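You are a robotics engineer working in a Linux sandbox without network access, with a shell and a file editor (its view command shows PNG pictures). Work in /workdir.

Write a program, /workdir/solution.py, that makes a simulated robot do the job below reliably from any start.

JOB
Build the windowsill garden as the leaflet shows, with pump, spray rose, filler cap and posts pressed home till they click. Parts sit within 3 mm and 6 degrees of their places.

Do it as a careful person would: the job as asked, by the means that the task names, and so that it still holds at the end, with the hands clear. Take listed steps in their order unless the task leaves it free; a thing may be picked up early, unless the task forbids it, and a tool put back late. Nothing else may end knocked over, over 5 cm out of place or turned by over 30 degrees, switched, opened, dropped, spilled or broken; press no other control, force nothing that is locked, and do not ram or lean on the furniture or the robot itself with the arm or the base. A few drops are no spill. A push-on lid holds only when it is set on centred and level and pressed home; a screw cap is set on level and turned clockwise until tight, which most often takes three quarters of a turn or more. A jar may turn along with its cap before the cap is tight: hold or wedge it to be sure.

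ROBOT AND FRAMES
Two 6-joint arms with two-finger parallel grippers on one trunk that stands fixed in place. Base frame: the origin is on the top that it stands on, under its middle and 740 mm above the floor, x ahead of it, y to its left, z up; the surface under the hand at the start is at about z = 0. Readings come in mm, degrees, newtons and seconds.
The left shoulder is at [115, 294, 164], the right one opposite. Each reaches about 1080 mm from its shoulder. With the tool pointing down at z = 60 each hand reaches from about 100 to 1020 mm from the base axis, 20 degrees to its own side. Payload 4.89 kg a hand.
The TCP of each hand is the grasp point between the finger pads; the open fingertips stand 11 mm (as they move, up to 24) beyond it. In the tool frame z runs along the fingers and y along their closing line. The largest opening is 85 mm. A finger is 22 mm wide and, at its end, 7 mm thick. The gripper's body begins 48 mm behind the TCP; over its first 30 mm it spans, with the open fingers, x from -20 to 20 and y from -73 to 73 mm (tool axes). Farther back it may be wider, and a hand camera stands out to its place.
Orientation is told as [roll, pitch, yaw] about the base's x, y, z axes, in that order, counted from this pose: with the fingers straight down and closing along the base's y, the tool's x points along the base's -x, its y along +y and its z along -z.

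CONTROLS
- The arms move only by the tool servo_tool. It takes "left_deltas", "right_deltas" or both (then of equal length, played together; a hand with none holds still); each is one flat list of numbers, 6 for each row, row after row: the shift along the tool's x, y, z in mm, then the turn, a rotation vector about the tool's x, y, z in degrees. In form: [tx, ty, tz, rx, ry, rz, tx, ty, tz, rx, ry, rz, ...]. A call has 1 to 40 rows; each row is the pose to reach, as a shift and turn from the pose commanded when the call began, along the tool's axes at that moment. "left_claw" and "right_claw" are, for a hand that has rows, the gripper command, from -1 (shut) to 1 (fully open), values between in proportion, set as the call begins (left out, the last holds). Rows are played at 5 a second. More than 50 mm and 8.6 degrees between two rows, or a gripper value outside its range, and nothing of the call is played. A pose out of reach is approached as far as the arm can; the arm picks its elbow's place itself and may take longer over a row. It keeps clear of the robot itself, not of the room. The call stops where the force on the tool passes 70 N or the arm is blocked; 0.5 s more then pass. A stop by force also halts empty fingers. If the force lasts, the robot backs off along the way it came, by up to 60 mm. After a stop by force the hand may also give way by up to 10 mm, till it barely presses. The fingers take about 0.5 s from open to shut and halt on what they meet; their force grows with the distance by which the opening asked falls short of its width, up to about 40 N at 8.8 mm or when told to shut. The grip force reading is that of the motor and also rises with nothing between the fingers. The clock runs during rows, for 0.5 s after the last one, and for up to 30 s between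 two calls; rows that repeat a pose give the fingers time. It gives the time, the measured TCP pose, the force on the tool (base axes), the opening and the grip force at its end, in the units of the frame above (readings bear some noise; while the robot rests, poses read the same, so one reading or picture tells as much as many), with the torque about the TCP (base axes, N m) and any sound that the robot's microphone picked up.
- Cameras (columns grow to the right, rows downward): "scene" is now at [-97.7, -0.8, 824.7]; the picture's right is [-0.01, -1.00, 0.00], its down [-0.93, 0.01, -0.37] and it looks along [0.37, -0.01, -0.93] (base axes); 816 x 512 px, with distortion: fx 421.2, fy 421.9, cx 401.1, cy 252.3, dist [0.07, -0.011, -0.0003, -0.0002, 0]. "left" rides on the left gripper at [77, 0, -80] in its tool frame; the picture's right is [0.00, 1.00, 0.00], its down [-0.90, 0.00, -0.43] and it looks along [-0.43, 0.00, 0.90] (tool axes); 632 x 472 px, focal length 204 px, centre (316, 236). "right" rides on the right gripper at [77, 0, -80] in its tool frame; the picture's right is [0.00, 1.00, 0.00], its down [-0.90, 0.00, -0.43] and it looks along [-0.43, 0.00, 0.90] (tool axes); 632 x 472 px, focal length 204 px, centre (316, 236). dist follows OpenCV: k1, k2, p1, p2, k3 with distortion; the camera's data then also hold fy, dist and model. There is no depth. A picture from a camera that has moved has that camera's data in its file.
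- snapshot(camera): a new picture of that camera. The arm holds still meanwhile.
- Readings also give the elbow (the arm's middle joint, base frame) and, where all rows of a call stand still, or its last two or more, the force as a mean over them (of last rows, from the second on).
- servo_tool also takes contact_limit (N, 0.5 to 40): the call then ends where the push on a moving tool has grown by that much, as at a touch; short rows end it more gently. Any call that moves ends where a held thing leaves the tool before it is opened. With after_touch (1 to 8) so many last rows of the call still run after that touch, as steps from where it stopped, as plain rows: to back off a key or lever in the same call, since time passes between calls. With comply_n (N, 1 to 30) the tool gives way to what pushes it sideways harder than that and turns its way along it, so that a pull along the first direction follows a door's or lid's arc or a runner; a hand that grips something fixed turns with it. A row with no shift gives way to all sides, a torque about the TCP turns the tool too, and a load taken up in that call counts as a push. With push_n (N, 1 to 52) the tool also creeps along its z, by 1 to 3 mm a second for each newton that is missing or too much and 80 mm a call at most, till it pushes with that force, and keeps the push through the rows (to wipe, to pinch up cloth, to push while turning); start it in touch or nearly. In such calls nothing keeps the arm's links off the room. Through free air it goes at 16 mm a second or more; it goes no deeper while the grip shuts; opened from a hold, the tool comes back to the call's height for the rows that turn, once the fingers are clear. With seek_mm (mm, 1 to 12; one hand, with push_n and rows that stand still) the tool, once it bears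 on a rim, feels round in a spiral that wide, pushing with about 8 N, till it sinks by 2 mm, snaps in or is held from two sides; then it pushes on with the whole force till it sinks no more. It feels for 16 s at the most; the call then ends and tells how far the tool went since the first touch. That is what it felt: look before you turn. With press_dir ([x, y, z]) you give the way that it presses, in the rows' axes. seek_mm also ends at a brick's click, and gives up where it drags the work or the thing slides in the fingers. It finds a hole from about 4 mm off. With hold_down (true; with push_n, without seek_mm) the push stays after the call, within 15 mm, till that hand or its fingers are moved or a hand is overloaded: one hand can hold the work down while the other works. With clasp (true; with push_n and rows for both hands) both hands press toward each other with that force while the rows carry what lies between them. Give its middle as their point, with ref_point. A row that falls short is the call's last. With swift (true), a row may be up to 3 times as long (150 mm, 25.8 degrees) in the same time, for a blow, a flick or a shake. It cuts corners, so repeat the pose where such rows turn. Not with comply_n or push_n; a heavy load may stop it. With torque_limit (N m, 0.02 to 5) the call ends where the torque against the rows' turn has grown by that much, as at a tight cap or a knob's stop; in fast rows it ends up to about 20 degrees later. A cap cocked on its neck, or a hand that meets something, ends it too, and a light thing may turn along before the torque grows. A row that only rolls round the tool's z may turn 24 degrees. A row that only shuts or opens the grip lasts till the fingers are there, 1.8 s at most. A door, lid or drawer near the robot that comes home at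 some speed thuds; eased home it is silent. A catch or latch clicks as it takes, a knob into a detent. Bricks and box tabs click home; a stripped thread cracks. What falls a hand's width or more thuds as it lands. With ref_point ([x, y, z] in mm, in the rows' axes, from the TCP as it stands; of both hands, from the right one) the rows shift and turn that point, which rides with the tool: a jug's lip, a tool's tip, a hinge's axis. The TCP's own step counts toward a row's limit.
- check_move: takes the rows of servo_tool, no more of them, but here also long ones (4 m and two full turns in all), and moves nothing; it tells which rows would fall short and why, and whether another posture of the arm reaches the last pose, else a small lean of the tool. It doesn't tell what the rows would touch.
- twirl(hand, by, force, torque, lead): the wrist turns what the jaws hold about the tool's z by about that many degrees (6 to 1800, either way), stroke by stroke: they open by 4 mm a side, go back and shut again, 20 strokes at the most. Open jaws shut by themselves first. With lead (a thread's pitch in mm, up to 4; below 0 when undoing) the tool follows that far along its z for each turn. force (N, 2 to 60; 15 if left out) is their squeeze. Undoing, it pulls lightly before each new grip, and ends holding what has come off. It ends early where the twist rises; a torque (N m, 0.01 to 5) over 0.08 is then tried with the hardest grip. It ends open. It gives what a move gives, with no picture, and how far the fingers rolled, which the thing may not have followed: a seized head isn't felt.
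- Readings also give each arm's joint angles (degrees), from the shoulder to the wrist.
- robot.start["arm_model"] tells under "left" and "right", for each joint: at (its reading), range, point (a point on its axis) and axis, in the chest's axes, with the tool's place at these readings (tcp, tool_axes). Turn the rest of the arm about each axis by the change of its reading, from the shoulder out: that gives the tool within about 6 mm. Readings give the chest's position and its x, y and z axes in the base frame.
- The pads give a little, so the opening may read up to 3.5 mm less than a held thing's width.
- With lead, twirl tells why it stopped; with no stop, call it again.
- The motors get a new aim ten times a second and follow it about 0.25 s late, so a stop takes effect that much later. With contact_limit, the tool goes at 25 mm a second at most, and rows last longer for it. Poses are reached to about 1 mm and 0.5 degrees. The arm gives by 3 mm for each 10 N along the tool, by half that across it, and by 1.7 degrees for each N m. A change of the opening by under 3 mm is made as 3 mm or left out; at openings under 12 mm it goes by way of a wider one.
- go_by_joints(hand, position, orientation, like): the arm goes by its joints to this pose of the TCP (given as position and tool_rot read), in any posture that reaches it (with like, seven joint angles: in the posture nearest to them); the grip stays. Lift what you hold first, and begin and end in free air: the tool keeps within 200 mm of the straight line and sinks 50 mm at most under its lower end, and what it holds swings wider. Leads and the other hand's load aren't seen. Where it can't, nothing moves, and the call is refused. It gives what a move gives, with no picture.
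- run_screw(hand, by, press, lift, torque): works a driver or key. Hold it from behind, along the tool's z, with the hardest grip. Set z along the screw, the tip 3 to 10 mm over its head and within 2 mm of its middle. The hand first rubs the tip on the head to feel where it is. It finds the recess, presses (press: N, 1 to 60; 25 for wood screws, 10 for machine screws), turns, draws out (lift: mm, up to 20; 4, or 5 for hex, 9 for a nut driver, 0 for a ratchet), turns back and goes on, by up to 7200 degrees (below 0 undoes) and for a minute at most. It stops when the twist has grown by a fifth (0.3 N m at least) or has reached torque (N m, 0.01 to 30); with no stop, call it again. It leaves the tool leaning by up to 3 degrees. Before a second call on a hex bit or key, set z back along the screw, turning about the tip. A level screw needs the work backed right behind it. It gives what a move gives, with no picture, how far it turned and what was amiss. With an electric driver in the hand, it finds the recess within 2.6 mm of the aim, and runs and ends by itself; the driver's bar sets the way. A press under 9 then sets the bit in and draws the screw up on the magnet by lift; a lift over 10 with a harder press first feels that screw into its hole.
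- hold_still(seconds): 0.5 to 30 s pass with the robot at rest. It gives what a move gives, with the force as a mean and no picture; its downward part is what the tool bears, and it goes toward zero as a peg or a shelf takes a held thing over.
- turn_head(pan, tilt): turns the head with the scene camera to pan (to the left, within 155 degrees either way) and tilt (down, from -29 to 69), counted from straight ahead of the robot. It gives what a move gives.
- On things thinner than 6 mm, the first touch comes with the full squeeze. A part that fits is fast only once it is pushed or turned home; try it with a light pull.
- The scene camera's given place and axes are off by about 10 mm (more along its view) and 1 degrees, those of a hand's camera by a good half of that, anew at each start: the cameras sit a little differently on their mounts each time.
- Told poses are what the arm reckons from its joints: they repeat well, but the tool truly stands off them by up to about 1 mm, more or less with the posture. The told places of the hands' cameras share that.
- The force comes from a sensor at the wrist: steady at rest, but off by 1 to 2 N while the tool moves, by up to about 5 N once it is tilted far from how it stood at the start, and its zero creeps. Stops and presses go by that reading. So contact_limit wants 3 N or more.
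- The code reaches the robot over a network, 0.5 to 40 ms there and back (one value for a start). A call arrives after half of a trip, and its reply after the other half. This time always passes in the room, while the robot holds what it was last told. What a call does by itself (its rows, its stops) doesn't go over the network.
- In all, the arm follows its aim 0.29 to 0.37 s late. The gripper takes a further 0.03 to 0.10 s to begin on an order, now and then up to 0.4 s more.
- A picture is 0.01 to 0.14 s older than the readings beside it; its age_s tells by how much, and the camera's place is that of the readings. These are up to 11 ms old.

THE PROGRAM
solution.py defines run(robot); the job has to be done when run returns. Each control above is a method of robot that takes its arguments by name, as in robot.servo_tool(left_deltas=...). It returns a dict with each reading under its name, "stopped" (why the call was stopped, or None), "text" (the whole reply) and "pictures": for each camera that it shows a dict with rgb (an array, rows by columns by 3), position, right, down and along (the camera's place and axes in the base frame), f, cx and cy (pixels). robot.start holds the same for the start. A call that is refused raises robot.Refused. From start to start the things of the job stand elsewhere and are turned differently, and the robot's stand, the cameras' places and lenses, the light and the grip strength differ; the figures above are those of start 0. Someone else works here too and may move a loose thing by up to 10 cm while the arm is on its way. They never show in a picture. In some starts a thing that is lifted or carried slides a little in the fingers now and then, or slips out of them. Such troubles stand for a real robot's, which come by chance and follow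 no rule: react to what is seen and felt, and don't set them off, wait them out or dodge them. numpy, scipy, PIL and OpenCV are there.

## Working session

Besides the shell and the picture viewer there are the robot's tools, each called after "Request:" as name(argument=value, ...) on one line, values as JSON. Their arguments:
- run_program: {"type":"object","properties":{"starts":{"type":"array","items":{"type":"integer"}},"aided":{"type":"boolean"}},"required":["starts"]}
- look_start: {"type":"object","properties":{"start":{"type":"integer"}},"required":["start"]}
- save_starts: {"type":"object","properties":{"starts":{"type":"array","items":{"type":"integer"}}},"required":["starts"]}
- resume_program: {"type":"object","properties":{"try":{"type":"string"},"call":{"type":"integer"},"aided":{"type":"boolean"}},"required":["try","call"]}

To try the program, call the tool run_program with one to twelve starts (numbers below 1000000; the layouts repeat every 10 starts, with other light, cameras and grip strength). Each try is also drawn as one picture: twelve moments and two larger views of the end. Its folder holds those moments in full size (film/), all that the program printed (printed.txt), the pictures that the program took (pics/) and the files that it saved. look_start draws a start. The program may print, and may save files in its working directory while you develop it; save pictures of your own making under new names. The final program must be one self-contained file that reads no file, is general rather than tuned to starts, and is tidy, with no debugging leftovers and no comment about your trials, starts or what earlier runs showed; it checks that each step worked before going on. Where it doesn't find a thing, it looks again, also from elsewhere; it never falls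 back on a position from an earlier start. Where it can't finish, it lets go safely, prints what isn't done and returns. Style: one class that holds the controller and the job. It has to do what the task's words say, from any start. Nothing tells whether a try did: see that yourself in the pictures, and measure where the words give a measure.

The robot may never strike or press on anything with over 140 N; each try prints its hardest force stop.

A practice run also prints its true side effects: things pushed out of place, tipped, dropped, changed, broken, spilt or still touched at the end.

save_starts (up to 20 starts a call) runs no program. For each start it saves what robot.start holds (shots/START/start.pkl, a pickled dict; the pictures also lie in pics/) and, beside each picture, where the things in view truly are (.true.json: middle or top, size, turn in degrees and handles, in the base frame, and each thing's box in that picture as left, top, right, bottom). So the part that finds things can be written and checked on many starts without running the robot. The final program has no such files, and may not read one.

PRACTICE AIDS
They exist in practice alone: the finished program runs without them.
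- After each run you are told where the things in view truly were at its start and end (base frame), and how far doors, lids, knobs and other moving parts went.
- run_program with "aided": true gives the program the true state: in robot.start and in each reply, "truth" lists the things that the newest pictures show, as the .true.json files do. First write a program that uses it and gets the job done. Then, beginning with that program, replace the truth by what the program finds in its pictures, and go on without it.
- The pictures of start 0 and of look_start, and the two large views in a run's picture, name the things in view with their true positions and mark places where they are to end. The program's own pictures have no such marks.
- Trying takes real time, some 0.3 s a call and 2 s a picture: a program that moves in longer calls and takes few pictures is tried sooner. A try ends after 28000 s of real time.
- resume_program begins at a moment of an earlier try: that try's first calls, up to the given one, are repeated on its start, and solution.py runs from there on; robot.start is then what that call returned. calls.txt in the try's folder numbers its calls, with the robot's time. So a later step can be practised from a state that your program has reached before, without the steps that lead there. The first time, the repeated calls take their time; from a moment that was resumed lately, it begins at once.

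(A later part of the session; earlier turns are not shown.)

```bash
cd /workdir && cat src/00_head.py src/05_math.py src/07_shapes.py src/08_parts.py src/10_class.py
```

```text
"""Builds the windowsill garden with two arms, guided by the hand cameras and the wrist forces.

Lengths are in mm, angles in degrees, forces in N. A pose is a 4 x 4 matrix.
"""
from itertools import combinations, permutations, product
from types import SimpleNamespace

import cv2
import numpy as np
from scipy.optimize import least_squares
from scipy.spatial.transform import Rotation

HANDS = ('left', 'right')
UP = np.array([0.0, 0.0, 1.0])

# The right arm; the left one is its mirror image.
SHOULDER = np.array([60.0, -420.0, 163.9])
UPPER_ARM, FOREARM, WRIST_SIDE, WRIST_LINK, HAND_LENGTH = 425.0, 392.0, 134.0, 100.0, 242.1
JOINT_LOW = np.array([-166.0, -91.0, 9.0, -62.0, 14.0, -171.0])
JOINT_HIGH = np.array([166.0, 108.0, 158.0, 269.0, 166.0, 171.0])
JOINT_WEIGHT = np.array([1.0, 1.0, 0.7, 0.4, 0.4, 0.25])
PARKED = np.array([-25.0, -25.0, 80.0, 55.0, 90.0, -25.0])
PARKINGS = [PARKED + [turned, 0, 0, 0, 0, 0] for turned in (0, -50, 50, -100)]
DOWNWARD = np.diag([-1.0, 1.0, -1.0, 1.0])
FULL_OPENING = 85.0
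CAMERA, PALM = np.array([77.0, 0.0, -80.0]), np.array([0.0, 0.0, -65.0])  # in the tool frame
SIGHT = np.array([-0.309, 0.0, 0.951])  # a line of sight that passes well clear of the fingers
TRAVEL_MARGIN = 12.0
OUT_OF_REACH = 'out of reach'
TABLE = np.array([625.0, 476.0])  # half its length and depth
PART_HEIGHT = 66.0  # travel stays above loose parts, wherever they are
# The scores from which a sighting is believed, a thing counts as still there, and a sighting gets a second look.
SURE, PRESENT, FAINT = 0.6, 0.42, 0.35

CLOSE = 370.0  # the range within which a picture tells the small parts apart
HOVER = 95.0  # how far above a grasp the hand comes to look
PLAY, RELEASE = 14.0, 8.0  # how much wider than a part the fingers open to take it and to let it go
RELAY = 5.0  # the cost of setting a part down for a new grip
SPOT_TURNS = 12
DRAG = 40.0  # how far the fingertips draw a part out of a corner
BEYOND = 5.0  # how far past its expected end the hand feels for a contact
BEARING = 2.5  # the force from which the hand counts as bearing on something
GIVE = np.array([0.15, 0.15, 0.3])  # of the arm along the tool's axes, in mm per N
# Where a part may be tried, across and along the fingers' closing line, and how far the camera may err in each.
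PROBES, DOUBT = np.array(list(product(range(-12, 13), range(-8, 9)))) / 4, np.array([1.4, 0.5])


def shift(x=0.0, y=0.0, z=0.0):
    pose = np.eye(4)
    pose[:3, 3] = x, y, z
    return pose


def turn(axis, degrees):
    """The turn about 'x', 'y' or 'z'; an array of angles gives a stack of poses."""
    angle = np.radians(degrees)
    i, j = {'x': (1, 2), 'y': (2, 0), 'z': (0, 1)}[axis]
    pose = np.broadcast_to(np.eye(4), np.shape(angle) + (4, 4)).copy()
    pose[..., i, i] = pose[..., j, j] = np.cos(angle)
    pose[..., j, i] = np.sin(angle)
    pose[..., i, j] = -np.sin(angle)
    return pose


def twist(six):
    """The pose given by a shift and a rotation vector."""
    pose = shift(*six[:3])
    pose[:3, :3] = Rotation.from_rotvec(six[3:], degrees=True).as_matrix()
    return pose


def untwist(pose):
    return np.r_[pose[:3, 3], Rotation.from_matrix(pose[:3, :3]).as_rotvec(degrees=True)]


def flat_poses(x, y, yaw, z=0.0):
    """Upright poses; arrays give a stack of them."""
    x, y, yaw, z = np.broadcast_arrays(x, y, yaw, z)
    poses = turn('z', yaw)
    poses[..., 0, 3], poses[..., 1, 3], poses[..., 2, 3] = x, y, z
    return poses


def pointing(origins, directions):
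    """Poses whose x axes point along some directions, with their y axes level."""
    x, y, z = directions.T
    return (flat_poses(origins[:, 0], origins[:, 1], np.degrees(np.arctan2(y, x)), origins[:, 2])
            @ turn('y', -np.degrees(np.arctan2(z, np.hypot(x, y)))))


def inverse(pose):
    return np.linalg.inv(pose)


def carry(pose, points):
    """Points moved by a pose, or by each of a stack of poses."""
    return np.asarray(points, float) @ np.swapaxes(pose[..., :3, :3], -1, -2) + pose[..., None, :3, 3]


def heading(pose):
    return np.degrees(np.arctan2(pose[1, 0], pose[0, 0]))


def tilt_of(pose):
    return np.degrees(np.arccos(np.clip(pose[2, 2], -1, 1)))


def wrap(degrees):
    return (degrees + 180.0) % 360.0 - 180.0


def norm(vectors):
    return np.linalg.norm(vectors, axis=-1)


def balls(start, end, radius, count):
    """A row of balls (x, y, z, radius)."""
    return np.c_[np.linspace(start, end, count), np.full(count, radius)]


def block(x, y, half_x, half_y, bottom, top, radius=0.0):
    """An upright box, grown sideways by radius: x, y, yaw, half sizes, radius, bottom, top."""
    return [x, y, 0.0, half_x, half_y, radius, bottom, top]


def drum(radius, bottom, top, x=0.0, y=0.0):
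    return block(x, y, 0.0, 0.0, bottom, top, radius)


def distance_to_blocks(points, blocks):
    """The distance of each point to each block; below zero inside."""
    x, y, yaw, half_x, half_y, radius, bottom, top = np.asarray(blocks, np.float32).T
    px, py, pz = (np.asarray(points[..., k, None], np.float32) for k in range(3))
    cos, sin = np.cos(np.radians(yaw)), np.sin(np.radians(yaw))
    u = np.abs((px - x) * cos + (py - y) * sin) - half_x
    v = np.abs((py - y) * cos - (px - x) * sin) - half_y
    side = np.sqrt(np.maximum(u, 0) ** 2 + np.maximum(v, 0) ** 2) + np.minimum(np.maximum(u, v), 0) - radius
    height = np.maximum(bottom - pz, pz - top)
    return np.sqrt(np.maximum(side, 0) ** 2 + np.maximum(height, 0) ** 2) + np.minimum(np.maximum(side, height), 0)


def joined(parts):
    """Several sets of balls, each given by centres and radii, as one."""
    return np.concatenate([part[0] for part in parts], 1), np.concatenate([part[1] for part in parts])


def gap_between(centres_a, radii_a, centres_b, radii_b):
    """The least gap between two sets of balls, for each entry of a stack."""
    squared = ((centres_a ** 2).sum(-1)[..., None] + (centres_b ** 2).sum(-1)[..., None, :]
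               - 2 * centres_a @ np.swapaxes(centres_b, -1, -2))
    return (np.sqrt(np.maximum(squared, 0)) - radii_a[:, None] - radii_b).min(axis=(-1, -2))


def fingertip(opening):
    """How far the fingertips stand beyond the TCP."""
    return np.sqrt(57.5 ** 2 - (opening / 2 - 5.5) ** 2) - 33.0



def circle(radius, z, x=0.0, y=0.0, start=0.0, end=360.0):
    """Points along an arc, each with its direction."""
    count = int(np.clip(radius * (end - start) / 150, (end - start) / 20, 48))
    angle = np.radians(start + (np.arange(count) + 0.5) / count * (end - start))
    cos, sin = np.cos(angle), np.sin(angle)
    return np.c_[x + radius * cos, y + radius * sin, z + 0 * cos, -sin, cos, 0 * cos]


def line(start, end):
    """Points along a straight edge, each with its direction."""
    start, span = np.array(start, float), np.subtract(end, start)
    count = int(np.clip(norm(span) / 3, 3, 30))
    along = (np.arange(count)[:, None] + 0.5) / count
    return np.c_[start + along * span, np.tile(span / norm(span), (count, 1))]


def rectangle(half_x, half_y, z, corner=1.0, x=0.0, y=0.0):
    """The straight parts of a level rectangle."""
    a, b = half_x - corner, half_y - corner
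    edges = [line([x - a, y + side * half_y, z], [x + a, y + side * half_y, z]) for side in (-1, 1)]
    edges += [line([x + side * half_x, y - b, z], [x + side * half_x, y + b, z]) for side in (-1, 1)]
    return np.concatenate(edges)


def cuboid(half_x, half_y, bottom, top, corner=1.0):
    uprights = [line([a * half_x, b * half_y, bottom + corner], [a * half_x, b * half_y, top - corner])
                for a in (-1, 1) for b in (-1, 1)]
    return np.concatenate([rectangle(half_x, half_y, z, corner) for z in (bottom, top)] + uprights)


def rolled(angles, half_x, y, z):
    return np.concatenate([turn('x', angles) @ shift(half_x, side * y, -z) for side in (-1, 1)])


def colour_of(form, pose):
    """Bare metal has a colour only as it lies and mirrors the light from above."""
    return None if form.colour == 'metal' and abs(pose[2, 2]) > 0.9 else form.colour


def shape(edges, blocks=(), cones=(), **more):
    """A thing as it stands upright on the origin.

    edges are its sharp edges, blocks fill it, cones are its round sides (radius and z, below and above).
    pieces span the convex parts that have its colour, marks are the edges by which it is searched for, ends those
    that place a long thing lengthwise, and rests are the turns that lay it down in the ways it can rest.
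    rolls are poses of a long thing in which one of its edges runs from the origin along x.
    A hollow thing hides none of its edges.
    """
    blocks = list(blocks)
    for low_radius, bottom, high_radius, top in cones:
        slices = int(abs(high_radius - low_radius) / 1.5) + 1
        radii, levels = np.linspace(low_radius, high_radius, slices + 1), np.linspace(bottom, top, slices + 1)
        blocks += [drum(min(radii[k:k + 2]), levels[k], levels[k + 1]) for k in range(slices)]
    edges = np.concatenate(edges)
    form = SimpleNamespace(edges=edges, blocks=np.array(blocks, float), cones=cones, hollow=False, colour=None,
                           pieces=[edges], marks=edges, ends=(), rolls=(), rests=[], count=1, round=bool(cones))
    vars(form).update(more)
    form.pieces = [piece[:, :3] for piece in form.pieces]
    form.paint = np.concatenate(form.pieces)
    form.middle, form.lengthwise = form.paint.mean(0), np.eye(3)[np.ptp(form.paint, axis=0).argmax()]
    hull = np.r_[edges[:, :3], form.paint]
    form.stances = [np.eye(4)] + [shift(*-carry(rest, [form.middle])[0, :2], -carry(rest, hull)[:, 2].min()) @ rest
                                  for rest in form.rests]
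    sides = [line(turn('z', angle)[:3, :3] @ [cone[0], 0, cone[1]], turn('z', angle)[:3, :3] @ [cone[2], 0, cone[3]])[:, :3]
             for cone in cones for angle in (0, 120, 240)]
    hull, form.skin = np.concatenate([hull] + sides), hull[:1]
    while len(form.skin) < 48:
        form.skin = np.r_[form.skin, hull[None, norm(hull[:, None] - form.skin).min(1).argmax()]]
    return form


def tank_shape():
    """The label is on the side toward -y; four ribs on the floor guide the pump."""
    edges = [rectangle(140, 70, 68, 14), rectangle(137.4, 67.4, 68, 12)]
    blocks = [block(0, 0, 140, 70, 0, 5)]
    for side in (-1, 1):
        edges += [circle(12.5, 50, side * 153, 0, -40 - side * 90, 220 - side * 90), circle(7, 50, side * 153),
                  rectangle(2, 12, 9, 0.5, x=side * 24.7), rectangle(8, 2, 9, 0.5, y=side * 18.5)]
        blocks += [block(0, side * 68.5, 136, 1.5, 0, 68), block(side * 138.5, 0, 1.5, 66, 0, 68),
                   drum(12.5, 15, 50, side * 153)]
    marks = np.r_[rectangle(138.7, 68.7, 68, 14)[1::4], circle(8, 50, 153)[::5], circle(8, 50, -153)[::5]]
    label = np.array([(x, -70.5, z) for x in range(-100, 101, 25) for z in (25, 47)])
    return shape(edges, blocks, marks=marks, colour='green', pieces=[label])


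def deck_shape():
    """The dipstick's hole is toward -y, the filler neck toward y."""
    holes = [circle(21, 12, x, y) for x, y in POD_PLACES]
    edges = [rectangle(140, 70, 12), circle(6.5, 12, 0, -44), circle(9.5, 22, 0, 44), rectangle(26.5, 6, 32)]
    blocks = [block(0, 0, 140, 70, 0, 12), block(0, 0, 26.5, 6, 12, 32), drum(11, 12, 22, 0, 44)]
    return shape(edges + holes, blocks, marks=np.r_[edges[0][2::5], np.concatenate(holes)[::4]], colour='green',
                 pieces=[np.r_[edges[0], rectangle(140, 70, 6)]], rolls=rolled(np.arange(-42, 43, 6), 140, 70, 12))


def bar_shape():
    stripe, holes = rectangle(140, 6.8, 16), np.r_[circle(4.2, 16, -153), circle(4.2, 16, 153)]
    top = np.r_[rectangle(166, 19, 16), stripe]
    return shape([cuboid(166, 19, 0, 16), stripe, holes], [block(0, 0, 166, 19, 0, 16)], colour='green', pieces=[stripe],
                 marks=top[::2], ends=np.r_[top[top[:, 3] == 0], holes], rolls=rolled(np.arange(-40, 41, 20), 140, 6.8, 16))


def post_shape():
    """The flat foot goes into the tank, the pin into the bar."""
    rims = np.r_[circle(6.3, 0), circle(6.9, 148), circle(2.5, 163)]
    sides = [line([x, y, 0], [x, y, 148])[::3] for x, y in circle(6.9, 0)[::4, :2]]
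    return shape([rims], cones=[(6.9, 0, 6.9, 148), (3.7, 148, 3.7, 161)], marks=np.concatenate(sides), ends=rims,
                 pieces=[rims[:36]], rolls=rolled(np.arange(0, 180, 60), 0, 6, 0) @ turn('y', 90),
                 rests=[turn('y', 90)], colour='metal', count=2)


def leaflet_shape():
    """The sheet's foot lies along x; it leans back toward y."""
    corners = np.array([[-211, 0, 0], [211, 0, 0], [211, 150.7, 266], [-211, 150.7, 266]], float)
    edges = np.concatenate([line(corners[k - 1], corners[k]) for k in range(4)])
    blocks = [block(0, (z * 0.566 + 193) / 2, 211, (193 - z * 0.566) / 2, z, z + 19) for z in np.arange(14) * 19]
    return shape([edges], blocks, marks=edges[1::3], hollow=True)


def table_shape():
    """The table with what adjoins it: a bench with plants at one end, and a leaning board behind it."""
    blocks = [block(-925, 0, 300, 1500, 0, 165), block(-1000, 0, 250, 1500, 165, 330),
              block(-250, 640, 20, 25, 0, 240), block(250, 640, 20, 25, 0, 240), block(0, 1100, 600, 400, 0, 200)]
    blocks += [block(0, 690 - (z - 140) * 0.3, 292, 18, z, z + 42) for z in range(160, 400, 42)]
    return shape([rectangle(*TABLE, 0, 20)], blocks, hollow=True)


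def turned_shape(cones, lines=(), lean=0.0, painted=0, **more):
    """A round thing. lean is how its axis slopes when it lies; its colour begins with the cone painted."""
    rims = [[circle(cone[0], cone[1]), circle(cone[2], cone[3])] for cone in cones]
    edges = [rims[0][0]] * (len(cones) > 1) + rims[-1] + [circle(*rim) for rim in lines]
    return shape(edges, cones=cones, pieces=[np.concatenate(pair) for pair in rims[painted:]],
                 rests=[turn('y', 90 - lean), turn('y', 180)], **more)


POST_FOOT = 26.0
POD_PLACES = [(x, y) for x in (-98, 98) for y in (-33, 33)]
SHAPES = {
    'table': table_shape(), 'tank': tank_shape(), 'deck': deck_shape(), 'leaflet': leaflet_shape(), 'bar': bar_shape(),
    'holder': shape([cuboid(75, 25, 0, 32)] + [circle(6.1, 32, x) for x in (-50, 0, 50)], [block(0, 0, 75, 25, 0, 32)],
                    marks=cuboid(75, 25, 0, 32)[::4]),
    'post': post_shape(),
    'pump': shape([cuboid(21.4, 15.4, 0.5, 27.5, 2), circle(4.3, 39.6)], [block(0, 0, 21.4, 15.4, 0.5, 27.5)],
                  [(4.4, 28, 4.4, 39.6)], colour='black', pieces=[cuboid(21.4, 15.4, 0, 27.5, 0)],
                  rests=[turn('x', 90), turn('y', 90), turn('y', 145)], round=False),
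    'rose': turned_shape([(9.3, 0, 9.3, 16.5), (14, 16.5, 14, 22.7)], lean=16, colour='blue',
                         blocks=[drum(11, 22, 25)]),
    'cap': turned_shape([(15.4, 0, 15.4, 17.5)], colour='yellow'),
    'dipstick': turned_shape([(5.9, 0, 5.9, 56), (10.5, 56, 10.5, 68)], lean=4.7, painted=1, colour='red'),
    'basket': turned_shape([(15, 0, 18.5, 33.7), (24.25, 33.7, 24.25, 45.5)], [(19.9, 45.5)], 15, colour='black', count=4),
    'pod': turned_shape([(13.3, 0, 16.7, 52.4)], lean=3.7, colour='brown', count=4, blocks=[drum(10, 52, 64)]),
    'dome': turned_shape([(27.6, 0, 27.6, 43)], count=4)}
# For parts that look much the same when they are turned over or round: that turn, and the marks that tell it.
TELLING = {'deck': (turn('z', 180), shape([circle(6.5, 12, 0, -44), circle(9.5, 22, 0, 44)], SHAPES['deck'].blocks)),
           'cap': (shift(z=17.5) @ DOWNWARD, shape([circle(11.4, 0)], SHAPES['cap'].blocks)),
           'dome': (shift(z=43) @ DOWNWARD, shape([circle(27.6, 2)], SHAPES['dome'].blocks, colour='green')),
           'pump': (shift(z=28) @ DOWNWARD, shape([circle(4.3, 39.6)], SHAPES['pump'].blocks, SHAPES['pump'].cones)),
           'post': (shift(z=156) @ DOWNWARD, shape([SHAPES['post'].ends], SHAPES['post'].blocks, SHAPES['post'].cones[1:]))}
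POST_TOPS = shape([circle(radius, z, x) for x in (-153, 153) for radius, z in ((6.6, 0), (3.9, 12))],
                  [drum(radius, bottom, top, x) for x in (-153, 153) for radius, bottom, top in ((6.9, -99, 0), (3.4, 0, 14))])
SMALL_PARTS = ('rose', 'dipstick', 'cap', 'pod', 'basket', 'pump', 'dome')
RIVALS = {'pump': 'basket', 'basket': 'pump', 'cap': 'pod'}  # parts of much the same colour

# How each part is taken, the best way first: its width there, the middle of the grip (x, z), how far the fingertips reach
# past that, and the part's axis along which the fingers close (None for a round part).
GRIPS = {'pump': [(32, 0, 17, 7, 1), (44, 0, 17, 7, 0), (39.6, 0, 20, 7, 2)],
         'rose': [(28, 0, 19.5, 9, None), (25, 0, 12.5, 9, 2), (18.6, 0, 5, 3, None)],
         'deck': [(12, 0, 24, 9, 1)],
         'cap': [(31, 0, 11, 6, None), (17.5, 0, 9, 9, 2)],
         'dipstick': [(21, 0, 62, 3.5, None), (69, 0, 34.5, 5, 2)],
         'basket': [(48.5, 0, 40, 3.5, None), (46, 0, 23, 17, 2)],
         'pod': [(33, 0, 50, 4, None), (30, 0, 22, 4, None)],
         'dome': [(55, 0, 32, 10, None), (43, 0, 21.5, 0, 2)],
         'post': [(13.8, 0, 128, 14, None), (13.8, 0, 80, 4, None), (13.8, 0, 25, 4, None)],
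         'bar': [(38, x, 9, 6, 1) for x in (0, -35, 35)]}
SEAT_TILT = {'dome': 16, 'post': 65, 'dipstick': 65, 'deck': 35}
SQUEEZE = {'pod': 3.0, 'dome': 3.5, 'basket': 4.0}  # how far under its width a frail part is gripped
# How far each part goes into its seat, and how much of that may be left when it first bears.
ENTRY = {'pump': (6, 2.3), 'rose': (12, 8), 'deck': (7, 2.3), 'cap': (9, 5), 'dipstick': (55, 50), 'basket': (34, 25),
         'pod': (43, 35), 'dome': (12, 4), 'post': (POST_FOOT, 20), 'bar': (16, 3)}
LONG_PARTS = ('deck', 'bar')  # they hide their seats, and swing in the fingers when one end bears
CLICKING = ('pump', 'rose', 'cap', 'post')
LOOSE_FITS = ('basket', 'pod', 'dome')  # their seats don't centre them
SYMMETRY = {'pump': 180, 'bar': 180, 'deck': 360}

# Ranges of red over green and of blue over both, as logarithms of ratios to the table's.
COLOURS = {'blue': [(-3, 0.1), (0.3, 3)], 'green': [(-3, -0.2), (-1, 0.0)], 'red': [(0.6, 3), (-3, 0)],
           'yellow': [(-0.2, 0.75), (-3, -0.3)], 'brown': [(-0.1, 0.85), (-1.3, -0.33)],
           'black': [(-0.25, 0.6), (-0.3, 0.4)], 'metal': [(0.1, 3), (-0.1, 3)]}
MAST = np.array([drum(45, 0, 70), block(-27, -10, 97, 35, 60, 100)]
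                + [drum(22, z, z + 40, -14 - (z - 80) * 0.2) for z in range(100, 900, 40)])

# The leaflet's steps: the part, what it is seated on, and its place in the tank's frame.
DECK_TOP = 73.0
STEPS = ([('pump', 'tank', (0, 0, 6)), ('rose', 'pump', (0, 0, 34)), ('deck', 'tank', (0, 0, DECK_TOP - 12)),
          ('cap', 'deck', (0, 44, DECK_TOP + 1)), ('dipstick', 'deck', (0, -44, DECK_TOP - 55))]
         + [(kind, host, (x, y, DECK_TOP + z)) for kind, host, z in
            (('basket', 'deck', -34), ('pod', 'basket', -31), ('dome', 'basket', 0)) for x, y in POD_PLACES]
         + [('post', 'tank', (x, 0, 50 - POST_FOOT)) for x in (-153, 153)] + [('bar', 'tank', (0, 0, 172))])

class GardenBuilder:
    def __init__(self, robot):
        self.robot = robot
        self.state = robot.start
        self.aim = {hand: self.tool(hand) for hand in HANDS}
        self.unloaded = {hand: self.force(hand) for hand in HANDS}
        self.trail = {hand: [] for hand in HANDS}
        self.balks = {hand: [] for hand in HANDS}
        self.random = np.random.default_rng(0)
        self.mount = {hand: np.eye(4) for hand in HANDS}
        self.table_tone = {}
        self.things = []
        self.ghosts = []
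        self.carried = None
        self.heard = ''
        self.views = []
        self.sought = []
        self.table = self.tank = None
```

```bash
cd /workdir && cat src/50_world.py src/55_survey.py src/60_grasp.py
```

```text
    # ------------------------------------------------------------------ what is known of the surroundings

    @staticmethod
    def blocks_of(kind, pose):
        """Upright blocks that cover a thing at a pose."""
        blocks = SHAPES[kind].blocks.copy()
        middles = carry(pose, np.c_[blocks[:, :2], blocks[:, 6:].mean(1)])
        half = np.c_[blocks[:, 3:5], (blocks[:, 7] - blocks[:, 6]) / 2]
        yaw = heading(pose)
        if tilt_of(pose) > 8:
            yaw = np.degrees(np.arctan2(pose[1, 2], pose[0, 2]))
            half[:, :2] += blocks[:, 5:6]
            half = half @ np.abs(turn('z', -yaw) @ pose)[:3, :3].T
            blocks[:, 5] = 0
        return np.c_[middles[:, :2], np.full(len(blocks), yaw), half[:, :2], blocks[:, 5],
                     middles[:, 2] - half[:, 2], middles[:, 2] + half[:, 2]]

    def solids(self, *ignored):
        kept = [thing for thing in self.things if not any(thing is other for other in ignored)]
        return np.concatenate([MAST] + [self.blocks_of(thing.kind, thing.pose) for thing in kept])

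    def obstacles(self, *ignored):
        """Lost things still count where they were; until the table is found, so does all low space ahead."""
        if self.table is None:
            return np.r_[MAST, [block(1000, 0, 650, 1500, 0, 420)]]
        return np.concatenate([self.solids(self.carried, *ignored)]
                              + [self.blocks_of(ghost.kind, ghost.pose) for ghost in self.lost()])

    def screens(self, view, *ignored):
        """All that may hide something in a picture, the arms included."""
        if 'arms' not in view.maps:
            view.maps['arms'] = np.array([
                drum(0.9 * radius, z - 0.8 * radius, z + 0.8 * radius, x, y) for hand in HANDS
                for centres, radii in self.arm_balls(hand, view.joints[hand])[:4 + (hand != view.hand)]
                for (x, y, z), radius in zip(centres[0], radii) if radius > 15])
        return np.r_[self.solids(*ignored), view.maps['arms']]

    def add(self, kind, pose, fallen=False):
        self.things.append(SimpleNamespace(kind=kind, form=SHAPES[kind], pose=pose, seat=None, fallen=fallen))
        return self.things[-1]

    def lose(self, thing):
        self.things = [other for other in self.things if other is not thing]
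        self.ghosts = [ghost for ghost in self.ghosts if ghost is not thing] + [thing]

    def all_of(self, kind):
        return [thing for thing in self.things if thing.kind == kind]

    def missing(self, kind):
        return len(self.all_of(kind)) < SHAPES[kind].count

    def lost(self, kinds=SHAPES):
        """The missing things at each place where they were believed to be since they were last held, the latest first."""
        return [ghost for ghost in self.ghosts[::-1] if ghost.kind in kinds and self.missing(ghost.kind)]

    def last_places(self, kinds):
        return [self.on_top(carry(ghost.pose, [ghost.form.middle])[0]) for ghost in self.lost(kinds)]

    def stray(self, kinds, points):
        """How far points are from the nearest place where a thing of these kinds was lost; zero if none was."""
        return np.min([norm((ghost.pose[:3, 3] - points)[..., :2]) for ghost in self.lost(kinds)] or [0], 0)

    def free_places(self, step, gap, *ignored, back=470):
        """A grid of places on the table that keep a gap from all that is known."""
        places = carry(self.table.pose, [(x, y, 0) for x in range(-620, 621, step) for y in range(-470, back + 1, step)])
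        blocks = np.r_[self.solids(*ignored), [drum(70, 0, 100, SHOULDER[0], side * SHOULDER[1]) for side in (-1, 1)]]
        blocks = blocks[blocks[:, 6] < 40]
        return np.concatenate([some[distance_to_blocks(some + 8 * UP, blocks).min(1) > gap]
                               for some in np.array_split(places, len(places) // 4000 + 1)])

    def landing_places(self):
        """A fine grid of places where a fallen part may lie: on or behind the table, on deck or holder, in the tank."""
        places = [self.free_places(5, 5, back=600)]
        for thing in self.all_of('deck') + self.all_of('holder') + [self.tank] * (self.base() is self.tank):
            half_x, half_y, level = thing.form.blocks[0, [3, 4, 7]]
            grid = carry(thing.pose, list(product(np.arange(5 - half_x, half_x, 5), np.arange(5 - half_y, half_y, 5), [level])))
            places.append(grid[distance_to_blocks(grid + 8 * UP, self.solids()).min(1) > 6])
        return np.concatenate(places)

    def on_top(self, point):
        """A point, raised out of whatever low thing stands there."""
        column = point + np.arange(160, -1, -5)[:, None] * UP
        free = np.logical_and.accumulate(distance_to_blocks(column, self.solids()).min(1) > 7)
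        return column[max(free.sum() - 1, 0)]

    def base(self):
        """The large part of the garden that is best seen from above."""
        return next((deck for deck in self.all_of('deck') if deck.seat is not None), self.tank)

    def move_garden(self, pose):
        """Takes a new pose of the garden's base, for all that is seated."""
        change = pose @ inverse(self.base().pose)
        for thing in self.things:
            if thing.seat is not None:
                thing.pose = change @ thing.pose


    # ------------------------------------------------------------------ looking around

    def look_at(self, point, distance, hands=HANDS, ignored=()):
        """Takes a picture of a point from a side that it has not been seen from; None if there is no way to."""
        earlier = np.array([self.camera(view)[:3, 3] - point for view in self.views] + [1e4 * UP])
        earlier = earlier[norm(earlier) < 1.6 * distance]
        choices = []
        for hand in hands:
            yaw, pitch, stretch = (axis.ravel() for axis in np.meshgrid(np.arange(0, 360, 20), [-45, -20, 0, 20],
                                                                        [1.0, 1.3, 1.7]))
            poses = turn('z', yaw) @ turn('y', pitch) @ DOWNWARD
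            sights = poses[:, :3, :3] @ SIGHT
            eyes = point - sights * (distance * stretch)[:, None]
            poses[:, :3, 3] = eyes - poses[:, :3, :3] @ CAMERA
            joints = self.postures(hand, poses)
            for k in np.flatnonzero(np.isfinite(joints).all(1)):
                sameness = (-earlier @ sights[k] / norm(earlier)).max(initial=0.6)
                choices.append((np.abs((joints[k] - self.joints(hand)) * JOINT_WEIGHT).max() / 80 + 4 * stretch[k]
                                + abs(pitch[k] + 15) / 40 + 8 * sameness + (not self.parked(self.other(hand)))
                                + self.random.uniform(0, 0.3), hand, poses[k], joints[k], eyes[k]))
        blocks, solids, tries = self.obstacles(), self.solids(*ignored), 6
        for _, hand, pose, joints, eye in sorted(choices, key=lambda choice: choice[0])[:200]:
            if (distance_to_blocks(np.linspace(point, eye, 40)[3:], solids).min() > 3
                    and self.clearance(hand, joints, blocks, floor=PART_HEIGHT)[0] > TRAVEL_MARGIN + 5):
                if self.make_way(hand) and self.travel(hand, pose):
                    return self.snap(hand)
                tries -= 1
                if not tries:
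                    break
        return None

    def overview(self, turned):
        """Pictures all round from high up, with each hand in turn."""
        for hand in HANDS:
            self.park(self.other(hand))
            side = self.mirror(hand)
            for x, yaw, pitch in ((480, -75, 0), (480, 0, -22), (480, 80, 0), (400, 140, 8)):
                pose = shift(x, -150 - 2 * turned, 470) @ turn('z', yaw + turned) @ turn('y', pitch) @ DOWNWARD
                self.travel(hand, side @ pose @ side)
                self.snap(hand)

    def find_workplace(self):
        """Finds tank, deck, table and leaflet in the pictures so far, and sets the cameras right by them."""
        views, self.things, self.table = self.views, [], None
        self.mount = {hand: np.eye(4) for hand in HANDS}
        for kind in ('tank', 'deck'):
            self.add(kind, self.search(views, SHAPES[kind], shift(450, -50), (350, 560, 90), 16, 6, 4)[0])
        if min(self.calibrate(views, self.things, (8, 6, 4, 3, 2, 1.5)).values()) < 0.55:
            return False
        self.tank = self.things[0]
        # The tank stands toward the back of the table.
        poses = np.array([self.search(views, SHAPES['table'], self.tank.pose @ turn('z', flip) @ shift(y=-130),
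                                      (120, 100, 10), 15, 2, 4)[0] for flip in (0, 180)])
        self.table = self.add('table', poses[self.rate(views, poses, SHAPES['table'].marks, 2).argmax()])
        self.add('leaflet', self.search(views, SHAPES['leaflet'], self.table.pose @ shift(0, 200), (520, 200, 24),
                                        16, 6, 4)[0])
        self.calibrate(views, self.things, (4, 3, 2, 1.5))
        self.balance(views, self.table)
        return True

    def find_large(self, kind):
        """Finds a long thing that lies on the table, looking from elsewhere as long as the pictures leave a doubt."""
        form, self.sought = SHAPES[kind], []
        for looks in range(8):
            poses = self.search(self.views, form, self.table.pose, (620, 470, 90), 14, 6 if form.colour else 10, 4,
                                form.colour is not None)
            seen = [(self.witnesses(self.views, pose, form), pose) for pose in poses]
            fits = [self.settle(views, pose, form, reaches=(6, 4, 3, 2, 1.5)) for views, pose in seen if views]
            if len(form.rolls) and self.lost([kind]) and self.views:
                fits += [(pose, score) for score, _, pose in self.askew(self.views[-4:], kind)]
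            pose, score = max(fits + [(None, 0)], key=lambda one: one[1])
            if score > SURE + 0.1 - 0.015 * looks:
                return self.add(kind, pose)
            middle = carry(pose, [form.middle])[0] if score > 0.45 else None
            if middle is None or any(norm(middle - other) < 100 for other in self.sought):
                middle = self.least_seen([kind])
            self.sought.append(middle)
            self.look_at(middle, 350)
        return None

    def least_seen(self, kinds):
        """The free part of the table that the pictures so far show worst; near where a thing was lost, if one was."""
        places = self.free_places(30, 15) + 20 * UP
        seen = sum(self.in_sight(view, places, self.screens(view)) * (300 / norm(places - self.camera(view)[:3, 3])) ** 3
                   for view in self.views) + sum(norm(places - point) < 110 for point in self.sought)
        want = np.exp(-2.5 * seen - self.stray(kinds, places) / 120) * np.ones(len(places))
        return places[(np.clip(1 - norm(places[:, None] - places) / 200, 0, 1) @ want * want ** 0.3).argmax()]

    def find_small(self, places, kinds, fallen, least=0.0):
        """Adds the missing parts that close pictures surely show, and gives the places of doubtful sightings.

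        How a fallen part lies is believed only once it has been seen from three sides.
        """
        found, doubts = [], []
        for kind in filter(self.missing, kinds):
            stances = SHAPES[kind].stances[:2 if kind == 'dome' else None]
            stances = stances if fallen else stances[kind == 'pump':][:1]
            found += self.sightings(self.views, kind, places, stances) + (self.in_seats(self.views, kind) if fallen else [])
            points = self.last_places([kind])[:1] if fallen else []
            for point in points + [place for place in self.sought[-1:] if points and norm(place - points[0]) > 40]:
                if (sum(self.shows(view, point) for view in self.views) > 1 + (kind != 'post')
                        and all(score < SURE + 0.15 or name != kind for score, name, _ in found)):
                    found += [one for one in self.leaning(self.views, kind, point) if one[0] > FAINT]
        found = [(score - np.clip(self.stray([kind], middle) - 100, 0, 300) / 3000, kind, pose, middle,
                  sum(self.shows(view, self.on_top(middle)) for view in self.views))
                 for score, kind, pose in found for middle in carry(pose, [SHAPES[kind].middle])]
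        for score, kind, pose, middle, sides in sorted(found, key=lambda one: -one[0] - 0.06 * fallen * min(one[4], 2)):
            others = doubts + [carry(thing.pose, [thing.form.middle])[0] for thing in self.all_of(kind)]
            if self.missing(kind) and all(norm(middle - other) > 25 for other in others):
                if sides > 2 * fallen and score > SURE - 0.03 * fallen * min(sides - 1, 4):
                    thing = self.add(kind, pose, fallen)
                    if fallen and kind in TELLING:
                        self.orient(thing)
                elif score > least and len(doubts) < sum(SHAPES[kind].count - len(self.all_of(kind)) for kind in kinds):
                    doubts.append(middle)
        return doubts

    def hunt(self, kinds, fallen=False):
        """Looks at doubtful sightings and badly seen places until no part of these kinds is missing."""
        self.sought = []
        for looks in range(16):
            # Weak sightings get only every other look, so that they can't keep the search from going on.
            least = (SURE - 0.05) * (fallen and looks % 2)
            doubts = self.find_small(self.landing_places() if fallen else self.free_places(5, 6), kinds, fallen, least)
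            if not any(map(self.missing, kinds)):
                break
            doubts = [point for point in [*map(self.on_top, doubts), *self.last_places(kinds)]
                      if sum(norm(point - other) < 30 for other in self.sought) < 2 + fallen]
            known, doubts = len(self.views), doubts[:1] if fallen else doubts
            for point in sorted(doubts, key=lambda place: place[1]):
                if not any(self.shows(view, point, CLOSE - 30) for view in self.views[known:]):
                    self.look_at(point, 150 + np.ptp(SHAPES[kinds[0]].skin, axis=0).max() if fallen else 230)
            self.sought += doubts or [self.least_seen(kinds)]
            if not doubts:
                self.look_at(self.sought[-1], 330)

    def orient(self, thing, least=-np.inf):
        """Turns a thing over or round if the pictures show its telling marks that way, with at least that evidence."""
        flip, marks = TELLING[thing.kind]
        views = self.witnesses(self.views, thing.pose, thing.form, thing)

        def evidence(pose):
            matches = [self.match_edges(view, pose, marks, 1.5, self.screens(view, thing)) for view in views]
            if marks.colour:
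                return sum(self.sample(self.tint(match.view, marks.colour), match.pixels).sum() for match in matches)
            return (self.support(matches) - PRESENT) * sum(len(match.edges) for match in matches)

        if views and (abs(thing.pose[2, 2]) < 0.5 or thing.kind in ('deck', 'cap')):
            turned = self.settle(views, thing.pose @ flip, thing.form, thing)[0]
            if evidence(turned) > max(evidence(thing.pose), least):
                thing.pose = turned

    def find_posts(self, holder, least=0.0):
        """Adds the missing posts that stand in the holder."""
        form = SHAPES['post']
        poses = [holder.pose @ shift(x, 0, 32 - POST_FOOT) for x in (-50, 0, 50)]
        fits = [self.settle(views, pose, form, reaches=(2, 1.5)) for pose in poses
                for views in [self.witnesses(self.views, pose, form)] if views]
        for pose, score in sorted(fits, key=lambda one: -one[1]):
            if self.missing('post') and score > least and all(norm(pose - post.pose).max() > 20 for post in self.all_of('post')):
                self.add('post', pose)

    def seek(self, kind):
        """Looks for what is missing of a kind, first where it last was."""
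        self.views = []
        if kind not in SMALL_PARTS:
            for point in 2 * self.last_places([kind])[:1]:
                self.look_at(point, 300)
        if kind == 'post':
            self.seek_holder()
        if kind not in LONG_PARTS:
            self.hunt([kind], True)
        elif self.find_large(kind) and kind == 'deck':
            self.look_at(self.things[-1].pose[:3, 3] + 15 * UP, 220, ignored=self.things[-1:])
            self.orient(self.things[-1])

    def seek_holder(self):
        """Looks for missing posts in their holder, which may have been moved."""
        for holder in self.all_of('holder'):
            views = self.witnesses(self.views, holder.pose, holder.form, holder)
            if views and not self.confirm(holder, views[:1], SURE):
                for post in self.all_of('post'):
                    if post.seat is None and tilt_of(post.pose) < 8:
                        self.lose(post)
        holder = self.find_large('holder') if self.missing('holder') else self.all_of('holder')[0]
        if holder:
            self.find_posts(holder, SURE - 0.08)

    def seek_garden(self):
        """Finds the garden again, should it have been moved."""
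        base, self.views = self.base(), []
        seated = [thing for thing in self.things if thing.seat is not None]
        for _ in range(3):
            self.look_at(base.pose[:3, 3] + 50 * UP, 380, ignored=seated)
        poses = self.search(self.views, base.form, base.pose, (130, 130, 48), 12, 6, 4)
        fits = [(base.pose, 0.5)]
        for pose in poses:
            self.move_garden(pose)
            fits.append(self.fit(self.views, pose, base.form, (6, 6, 0, 0, 0, 4), (6, 4, 3, 2, 1.5), [base]))
        self.move_garden(max(fits, key=lambda one: one[1])[0])

    def survey(self):
        """Finds everything on the table and calibrates the hand cameras on tank and deck."""
        for hand in HANDS:
            self.rise(hand)
        for turned in (0, 30, -30):
            self.overview(turned)
            if self.find_workplace():
                break
        else:
            return False
        deck, holder = self.all_of('deck')[0], self.find_large('holder')
        if holder is None:
            return False
        self.find_posts(holder)
        for hand in HANDS[::-1]:
            for thing, height, count in ((self.tank, 50, 4), (deck, 15, 1)):
                for _ in range(count):
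                    self.look_at(thing.pose[:3, 3] + height * UP, 220, [hand], [thing])
        self.tank.pose = max(self.tank.pose @ turn('z', [0, 180]), key=lambda pose: sum(
            self.fill(view, pose, self.tank.form)[0] for view in self.views if (inverse(pose) @ self.camera(view))[1, 3] < -120))
        self.orient(deck)
        self.calibrate(self.views, [self.tank, deck, holder], (3, 2, 1.5, 1.5))
        self.tank.seat = np.eye(4)
        self.find_large('bar')
        self.hunt(SMALL_PARTS)
        return True

    # ------------------------------------------------------------------ choosing grasps

    @staticmethod
    def grasps(thing):
        """The ways to take a thing as it rests: its pose in the hand, the width, and the tool poses that give both."""
        pose, found = thing.pose, []
        ground = carry(pose, thing.form.skin)[:, 2].min()
        for rank, (width, x, z, depth, axis) in enumerate(GRIPS[thing.kind]):
            if axis is not None and abs(pose[2, axis]) > 0.5:
                continue
            middle = carry(pose, [[x, 0, z]])[0]
            standing = axis is None and abs(pose[2, 2]) > 0.999
            closing = pose[:3, axis] if axis is not None else pose[:3, 1] if standing else np.cross(UP, pose[:3, 2])
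            spins = np.arange(0, 360, 15) if standing else np.arange(-30, 31, 15) if axis is None else np.zeros(1)
            for turned in range(0, 360, 360 if standing else 30 if axis is None and abs(pose[2, 2]) > 0.97 else 180):
                level = (turn('z', np.degrees(np.arctan2(closing[1], closing[0])) - 90)
                         @ turn('x', np.degrees(np.arcsin(closing[2]))) @ turn('z', turned))
                for pitch in (0, 15, -15, 30, -30, 42, -42, 52, -52, 62, -62):
                    sunk = depth * np.cos(np.radians(pitch)) + 11 * abs(np.sin(np.radians(pitch))) + 2.5 + ground - middle[2]
                    tool = (shift(*middle + max(sunk, 0) * UP) @ level @ turn('y', pitch) @ DOWNWARD
                            @ shift(z=depth - fingertip(width)))
                    held = inverse(tool) @ pose
                    across, along, deep = carry(held, thing.form.paint).T
                    if (sunk > depth + 3 or distance_to_blocks(carry(inverse(held), [PALM]), thing.form.blocks).min() < 25
                            or ((abs(across) < 12) & (abs(along) > width / 2 + 1) & (deep < fingertip(width))).any()):
                        continue
                    seats = x == 0 and abs(held[1, 2]) < 0.03 and -held[2, 2] > np.cos(np.radians(SEAT_TILT.get(thing.kind, 2)))
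                    found.append(SimpleNamespace(held=held, width=width, seats=seats, cost=1.2 * rank + max(sunk, 0) / 4,
                                                 tools=pose @ turn('z', spins) @ inverse(held)))
        return found

    def effort(self, hand, tools, opening, blocks, beside):
        """How awkward each tool pose is to come down to; infinite where that can't be done."""
        costs = np.full(len(tools), np.inf)
        tilts = np.degrees(np.arccos(np.clip(-tools[:, 2, 2], -1, 1)))
        joints = [self.postures(hand, shift(z=height) @ tools) for height in (0, 30, 60, HOVER)]
        kept = np.flatnonzero(np.isfinite(joints).all((0, 2)) & (tilts < 66))
        gaps = np.full(len(tools), np.inf)
        for level, margin in zip(joints, (1.0, 2.0, 3.0, 5.0)):
            if len(kept):
                gap = self.clearance(hand, level[kept], blocks, opening, floor=-20.0, beside=beside)
                gaps[kept] = np.minimum(gaps[kept], gap)
                kept = kept[gap > margin]
        if len(kept):
            # The robot has its own idea of what is too near to itself.
            balked = np.any([np.abs(joints - balk).max(2).min(0)[kept] < 10 for balk in self.balks[hand]], 0)
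            room = np.minimum(joints[0] - JOINT_LOW, JOINT_HIGH - joints[0])[kept].min(1)
            low = self.clearance(hand, joints[0][kept], MAST, opening, beside=beside) < 1.0
            body = self.clearance(hand, joints[0][kept], MAST, opening, floor=-np.inf, beside=beside)
            sight = carry(tools[kept], np.linspace(CAMERA, (fingertip(opening) - 8) * UP, 16)[:-2])
            blind = distance_to_blocks(sight, blocks).min(axis=(1, 2)) < 4
            costs[kept] = np.where(low, np.inf, tilts[kept] / 12 + 16 / (gaps[kept] + 1) + 10 / (room + 4) + 5 * blind
                                   + 30 / (body + 4) + np.abs(joints[0][kept, 5]) / 300
                                   + np.maximum(joints[0][kept, 0] - 70, 0) / 8 + 8 * balked)
        return costs

    def spots(self, thing, stance):
        """Poses at free places near the tank in which a thing can be set down for a new grip, with their costs."""
        stance = shift(*-carry(stance, [thing.form.middle])[0, :2], -carry(stance, thing.form.skin)[:, 2].min()) @ stance
        size = norm(carry(stance, thing.form.skin)[:, :2]).max()
        places, blocks = self.free_places(40, 20, thing), self.obstacles(thing)
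        room = distance_to_blocks(places + 20 * UP, blocks).min(1) - size
        headroom = distance_to_blocks(places + 130 * UP, blocks).min(1)
        rim = (TABLE - np.abs(carry(inverse(self.table.pose), places)[:, :2])).min(1) - size
        cost = (norm(places - self.tank.pose[:3, 3]) / 300 + 3 * (norm(places - thing.pose[:3, 3]) < 60)
                + ([80, 100, 250] / np.maximum(np.c_[room - 15, headroom, rim], 1)).sum(1))
        chosen = []
        for index in cost.argsort():
            if len(chosen) < 14 and (norm(places[chosen] - places[index]) > 100).all():
                chosen.append(index)
        chosen, yaws = (axis.ravel() for axis in np.meshgrid(chosen, np.arange(SPOT_TURNS) * 360 / SPOT_TURNS))
        ends = flat_poses(*places[chosen, :2].T, yaws) @ stance
        blocked = distance_to_blocks(carry(ends, thing.form.skin), blocks).min(axis=(1, 2)) < 25
        return SimpleNamespace(seated=False, ends=ends, costs=np.where(blocked, np.inf, RELAY + cost[chosen] - cost.min()))

    def destinations(self, thing, seat):
        """Sets of poses that a thing may be put in, with their costs: its seat, then the steps that lead there."""
        goal = None
        if seat is not None:
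            ends = seat @ turn('z', np.arange(0, 360, SYMMETRY.get(thing.kind, 15)))
            goal = SimpleNamespace(seated=True, ends=ends, costs=np.zeros(len(ends)))
            yield goal
        stances = [stance for stance, least in ((np.eye(4), 0), (turn('y', 100), 143), (thing.pose, 37))
                   if tilt_of(thing.pose) >= least]
        for stance in thing.form.rests if thing.kind == 'post' else stances:
            step = self.spots(thing, stance)
            onward = self.onward(thing, step.ends, goal) if goal else np.zeros(len(step.ends))
            if thing.form.round and stance[2, 2] == 1:
                onward = np.tile(onward.reshape(SPOT_TURNS, -1).min(0), SPOT_TURNS)
            goal, step.costs = step, step.costs + onward
            yield goal

    def putting(self, grasp, hand, goal, blocks, beside):
        """What it costs to put a thing that is held in this way into each pose of a set."""
        if goal.seated and not grasp.seats:
            return np.full(len(goal.ends), np.inf)
        return goal.costs + self.effort(hand, goal.ends @ inverse(grasp.held), grasp.width + RELEASE, blocks, beside)

    def onward(self, thing, starts, goal):
        """For each of some resting poses, what it costs to take a thing from there to a set of poses."""
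        costs, blocks = np.full(len(starts), goal.costs.min() + 40), self.obstacles(thing)
        for grasp, hand in product(self.grasps(SimpleNamespace(kind=thing.kind, form=thing.form, pose=starts[0])), HANDS):
            put = self.putting(grasp, hand, goal, blocks, PARKED).min()
            if np.isfinite(put):
                picks = self.effort(hand, starts @ inverse(grasp.held), grasp.width + PLAY, blocks, PARKED)
                costs = np.minimum(costs, grasp.cost + picks + put)
        return costs

    def choose(self, thing, seat, setbacks):
        """The best way to bring a thing to its seat or a step nearer to that; None if there is none.

        Setbacks blur the costs, so that a way that has failed is not chosen again and again.
        """
        blocks, best = self.obstacles(thing), SimpleNamespace(cost=np.inf)
        for goal in self.destinations(thing, seat):
            for beside, grasp, hand in product(PARKINGS, self.grasps(thing), HANDS):
                start = grasp.cost + 3 * (beside is not PARKINGS[0]) + 0.5 * (not self.parked(self.other(hand)))
                start += self.random.uniform(0, setbacks)
                if start + goal.costs.min() + np.degrees(np.arccos(-grasp.tools[0, 2, 2])) / 12 + 1 > best.cost:
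                    continue
                picks = start + self.effort(hand, grasp.tools, grasp.width + PLAY, blocks, beside)
                picks += self.random.uniform(0, setbacks, len(picks))
                if thing.kind in LONG_PARTS and np.isfinite(picks).all():
                    lifted = self.postures(hand, shift(z=HOVER) @ grasp.tools)
                    picks -= self.load_gaps(hand, lifted, blocks, carry(grasp.held, thing.form.skin), beside)[0].clip(max=0) / 3
                if picks.min() + goal.costs.min() + 1 < best.cost:
                    puts = self.putting(grasp, hand, goal, blocks, beside)
                    puts += self.random.uniform(0, setbacks, len(puts))
                    if picks.min() + puts.min() < best.cost:
                        best = SimpleNamespace(cost=picks.min() + puts.min(), hand=hand, beside=beside,
                                               seated=goal.seated, tool=grasp.tools[picks.argmin()], held=grasp.held,
                                               width=grasp.width, end=goal.ends[puts.argmin()], setbacks=setbacks)
            if best.cost < 2 * RELAY + 4:
                break
        return best if np.isfinite(best.cost) else None
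```

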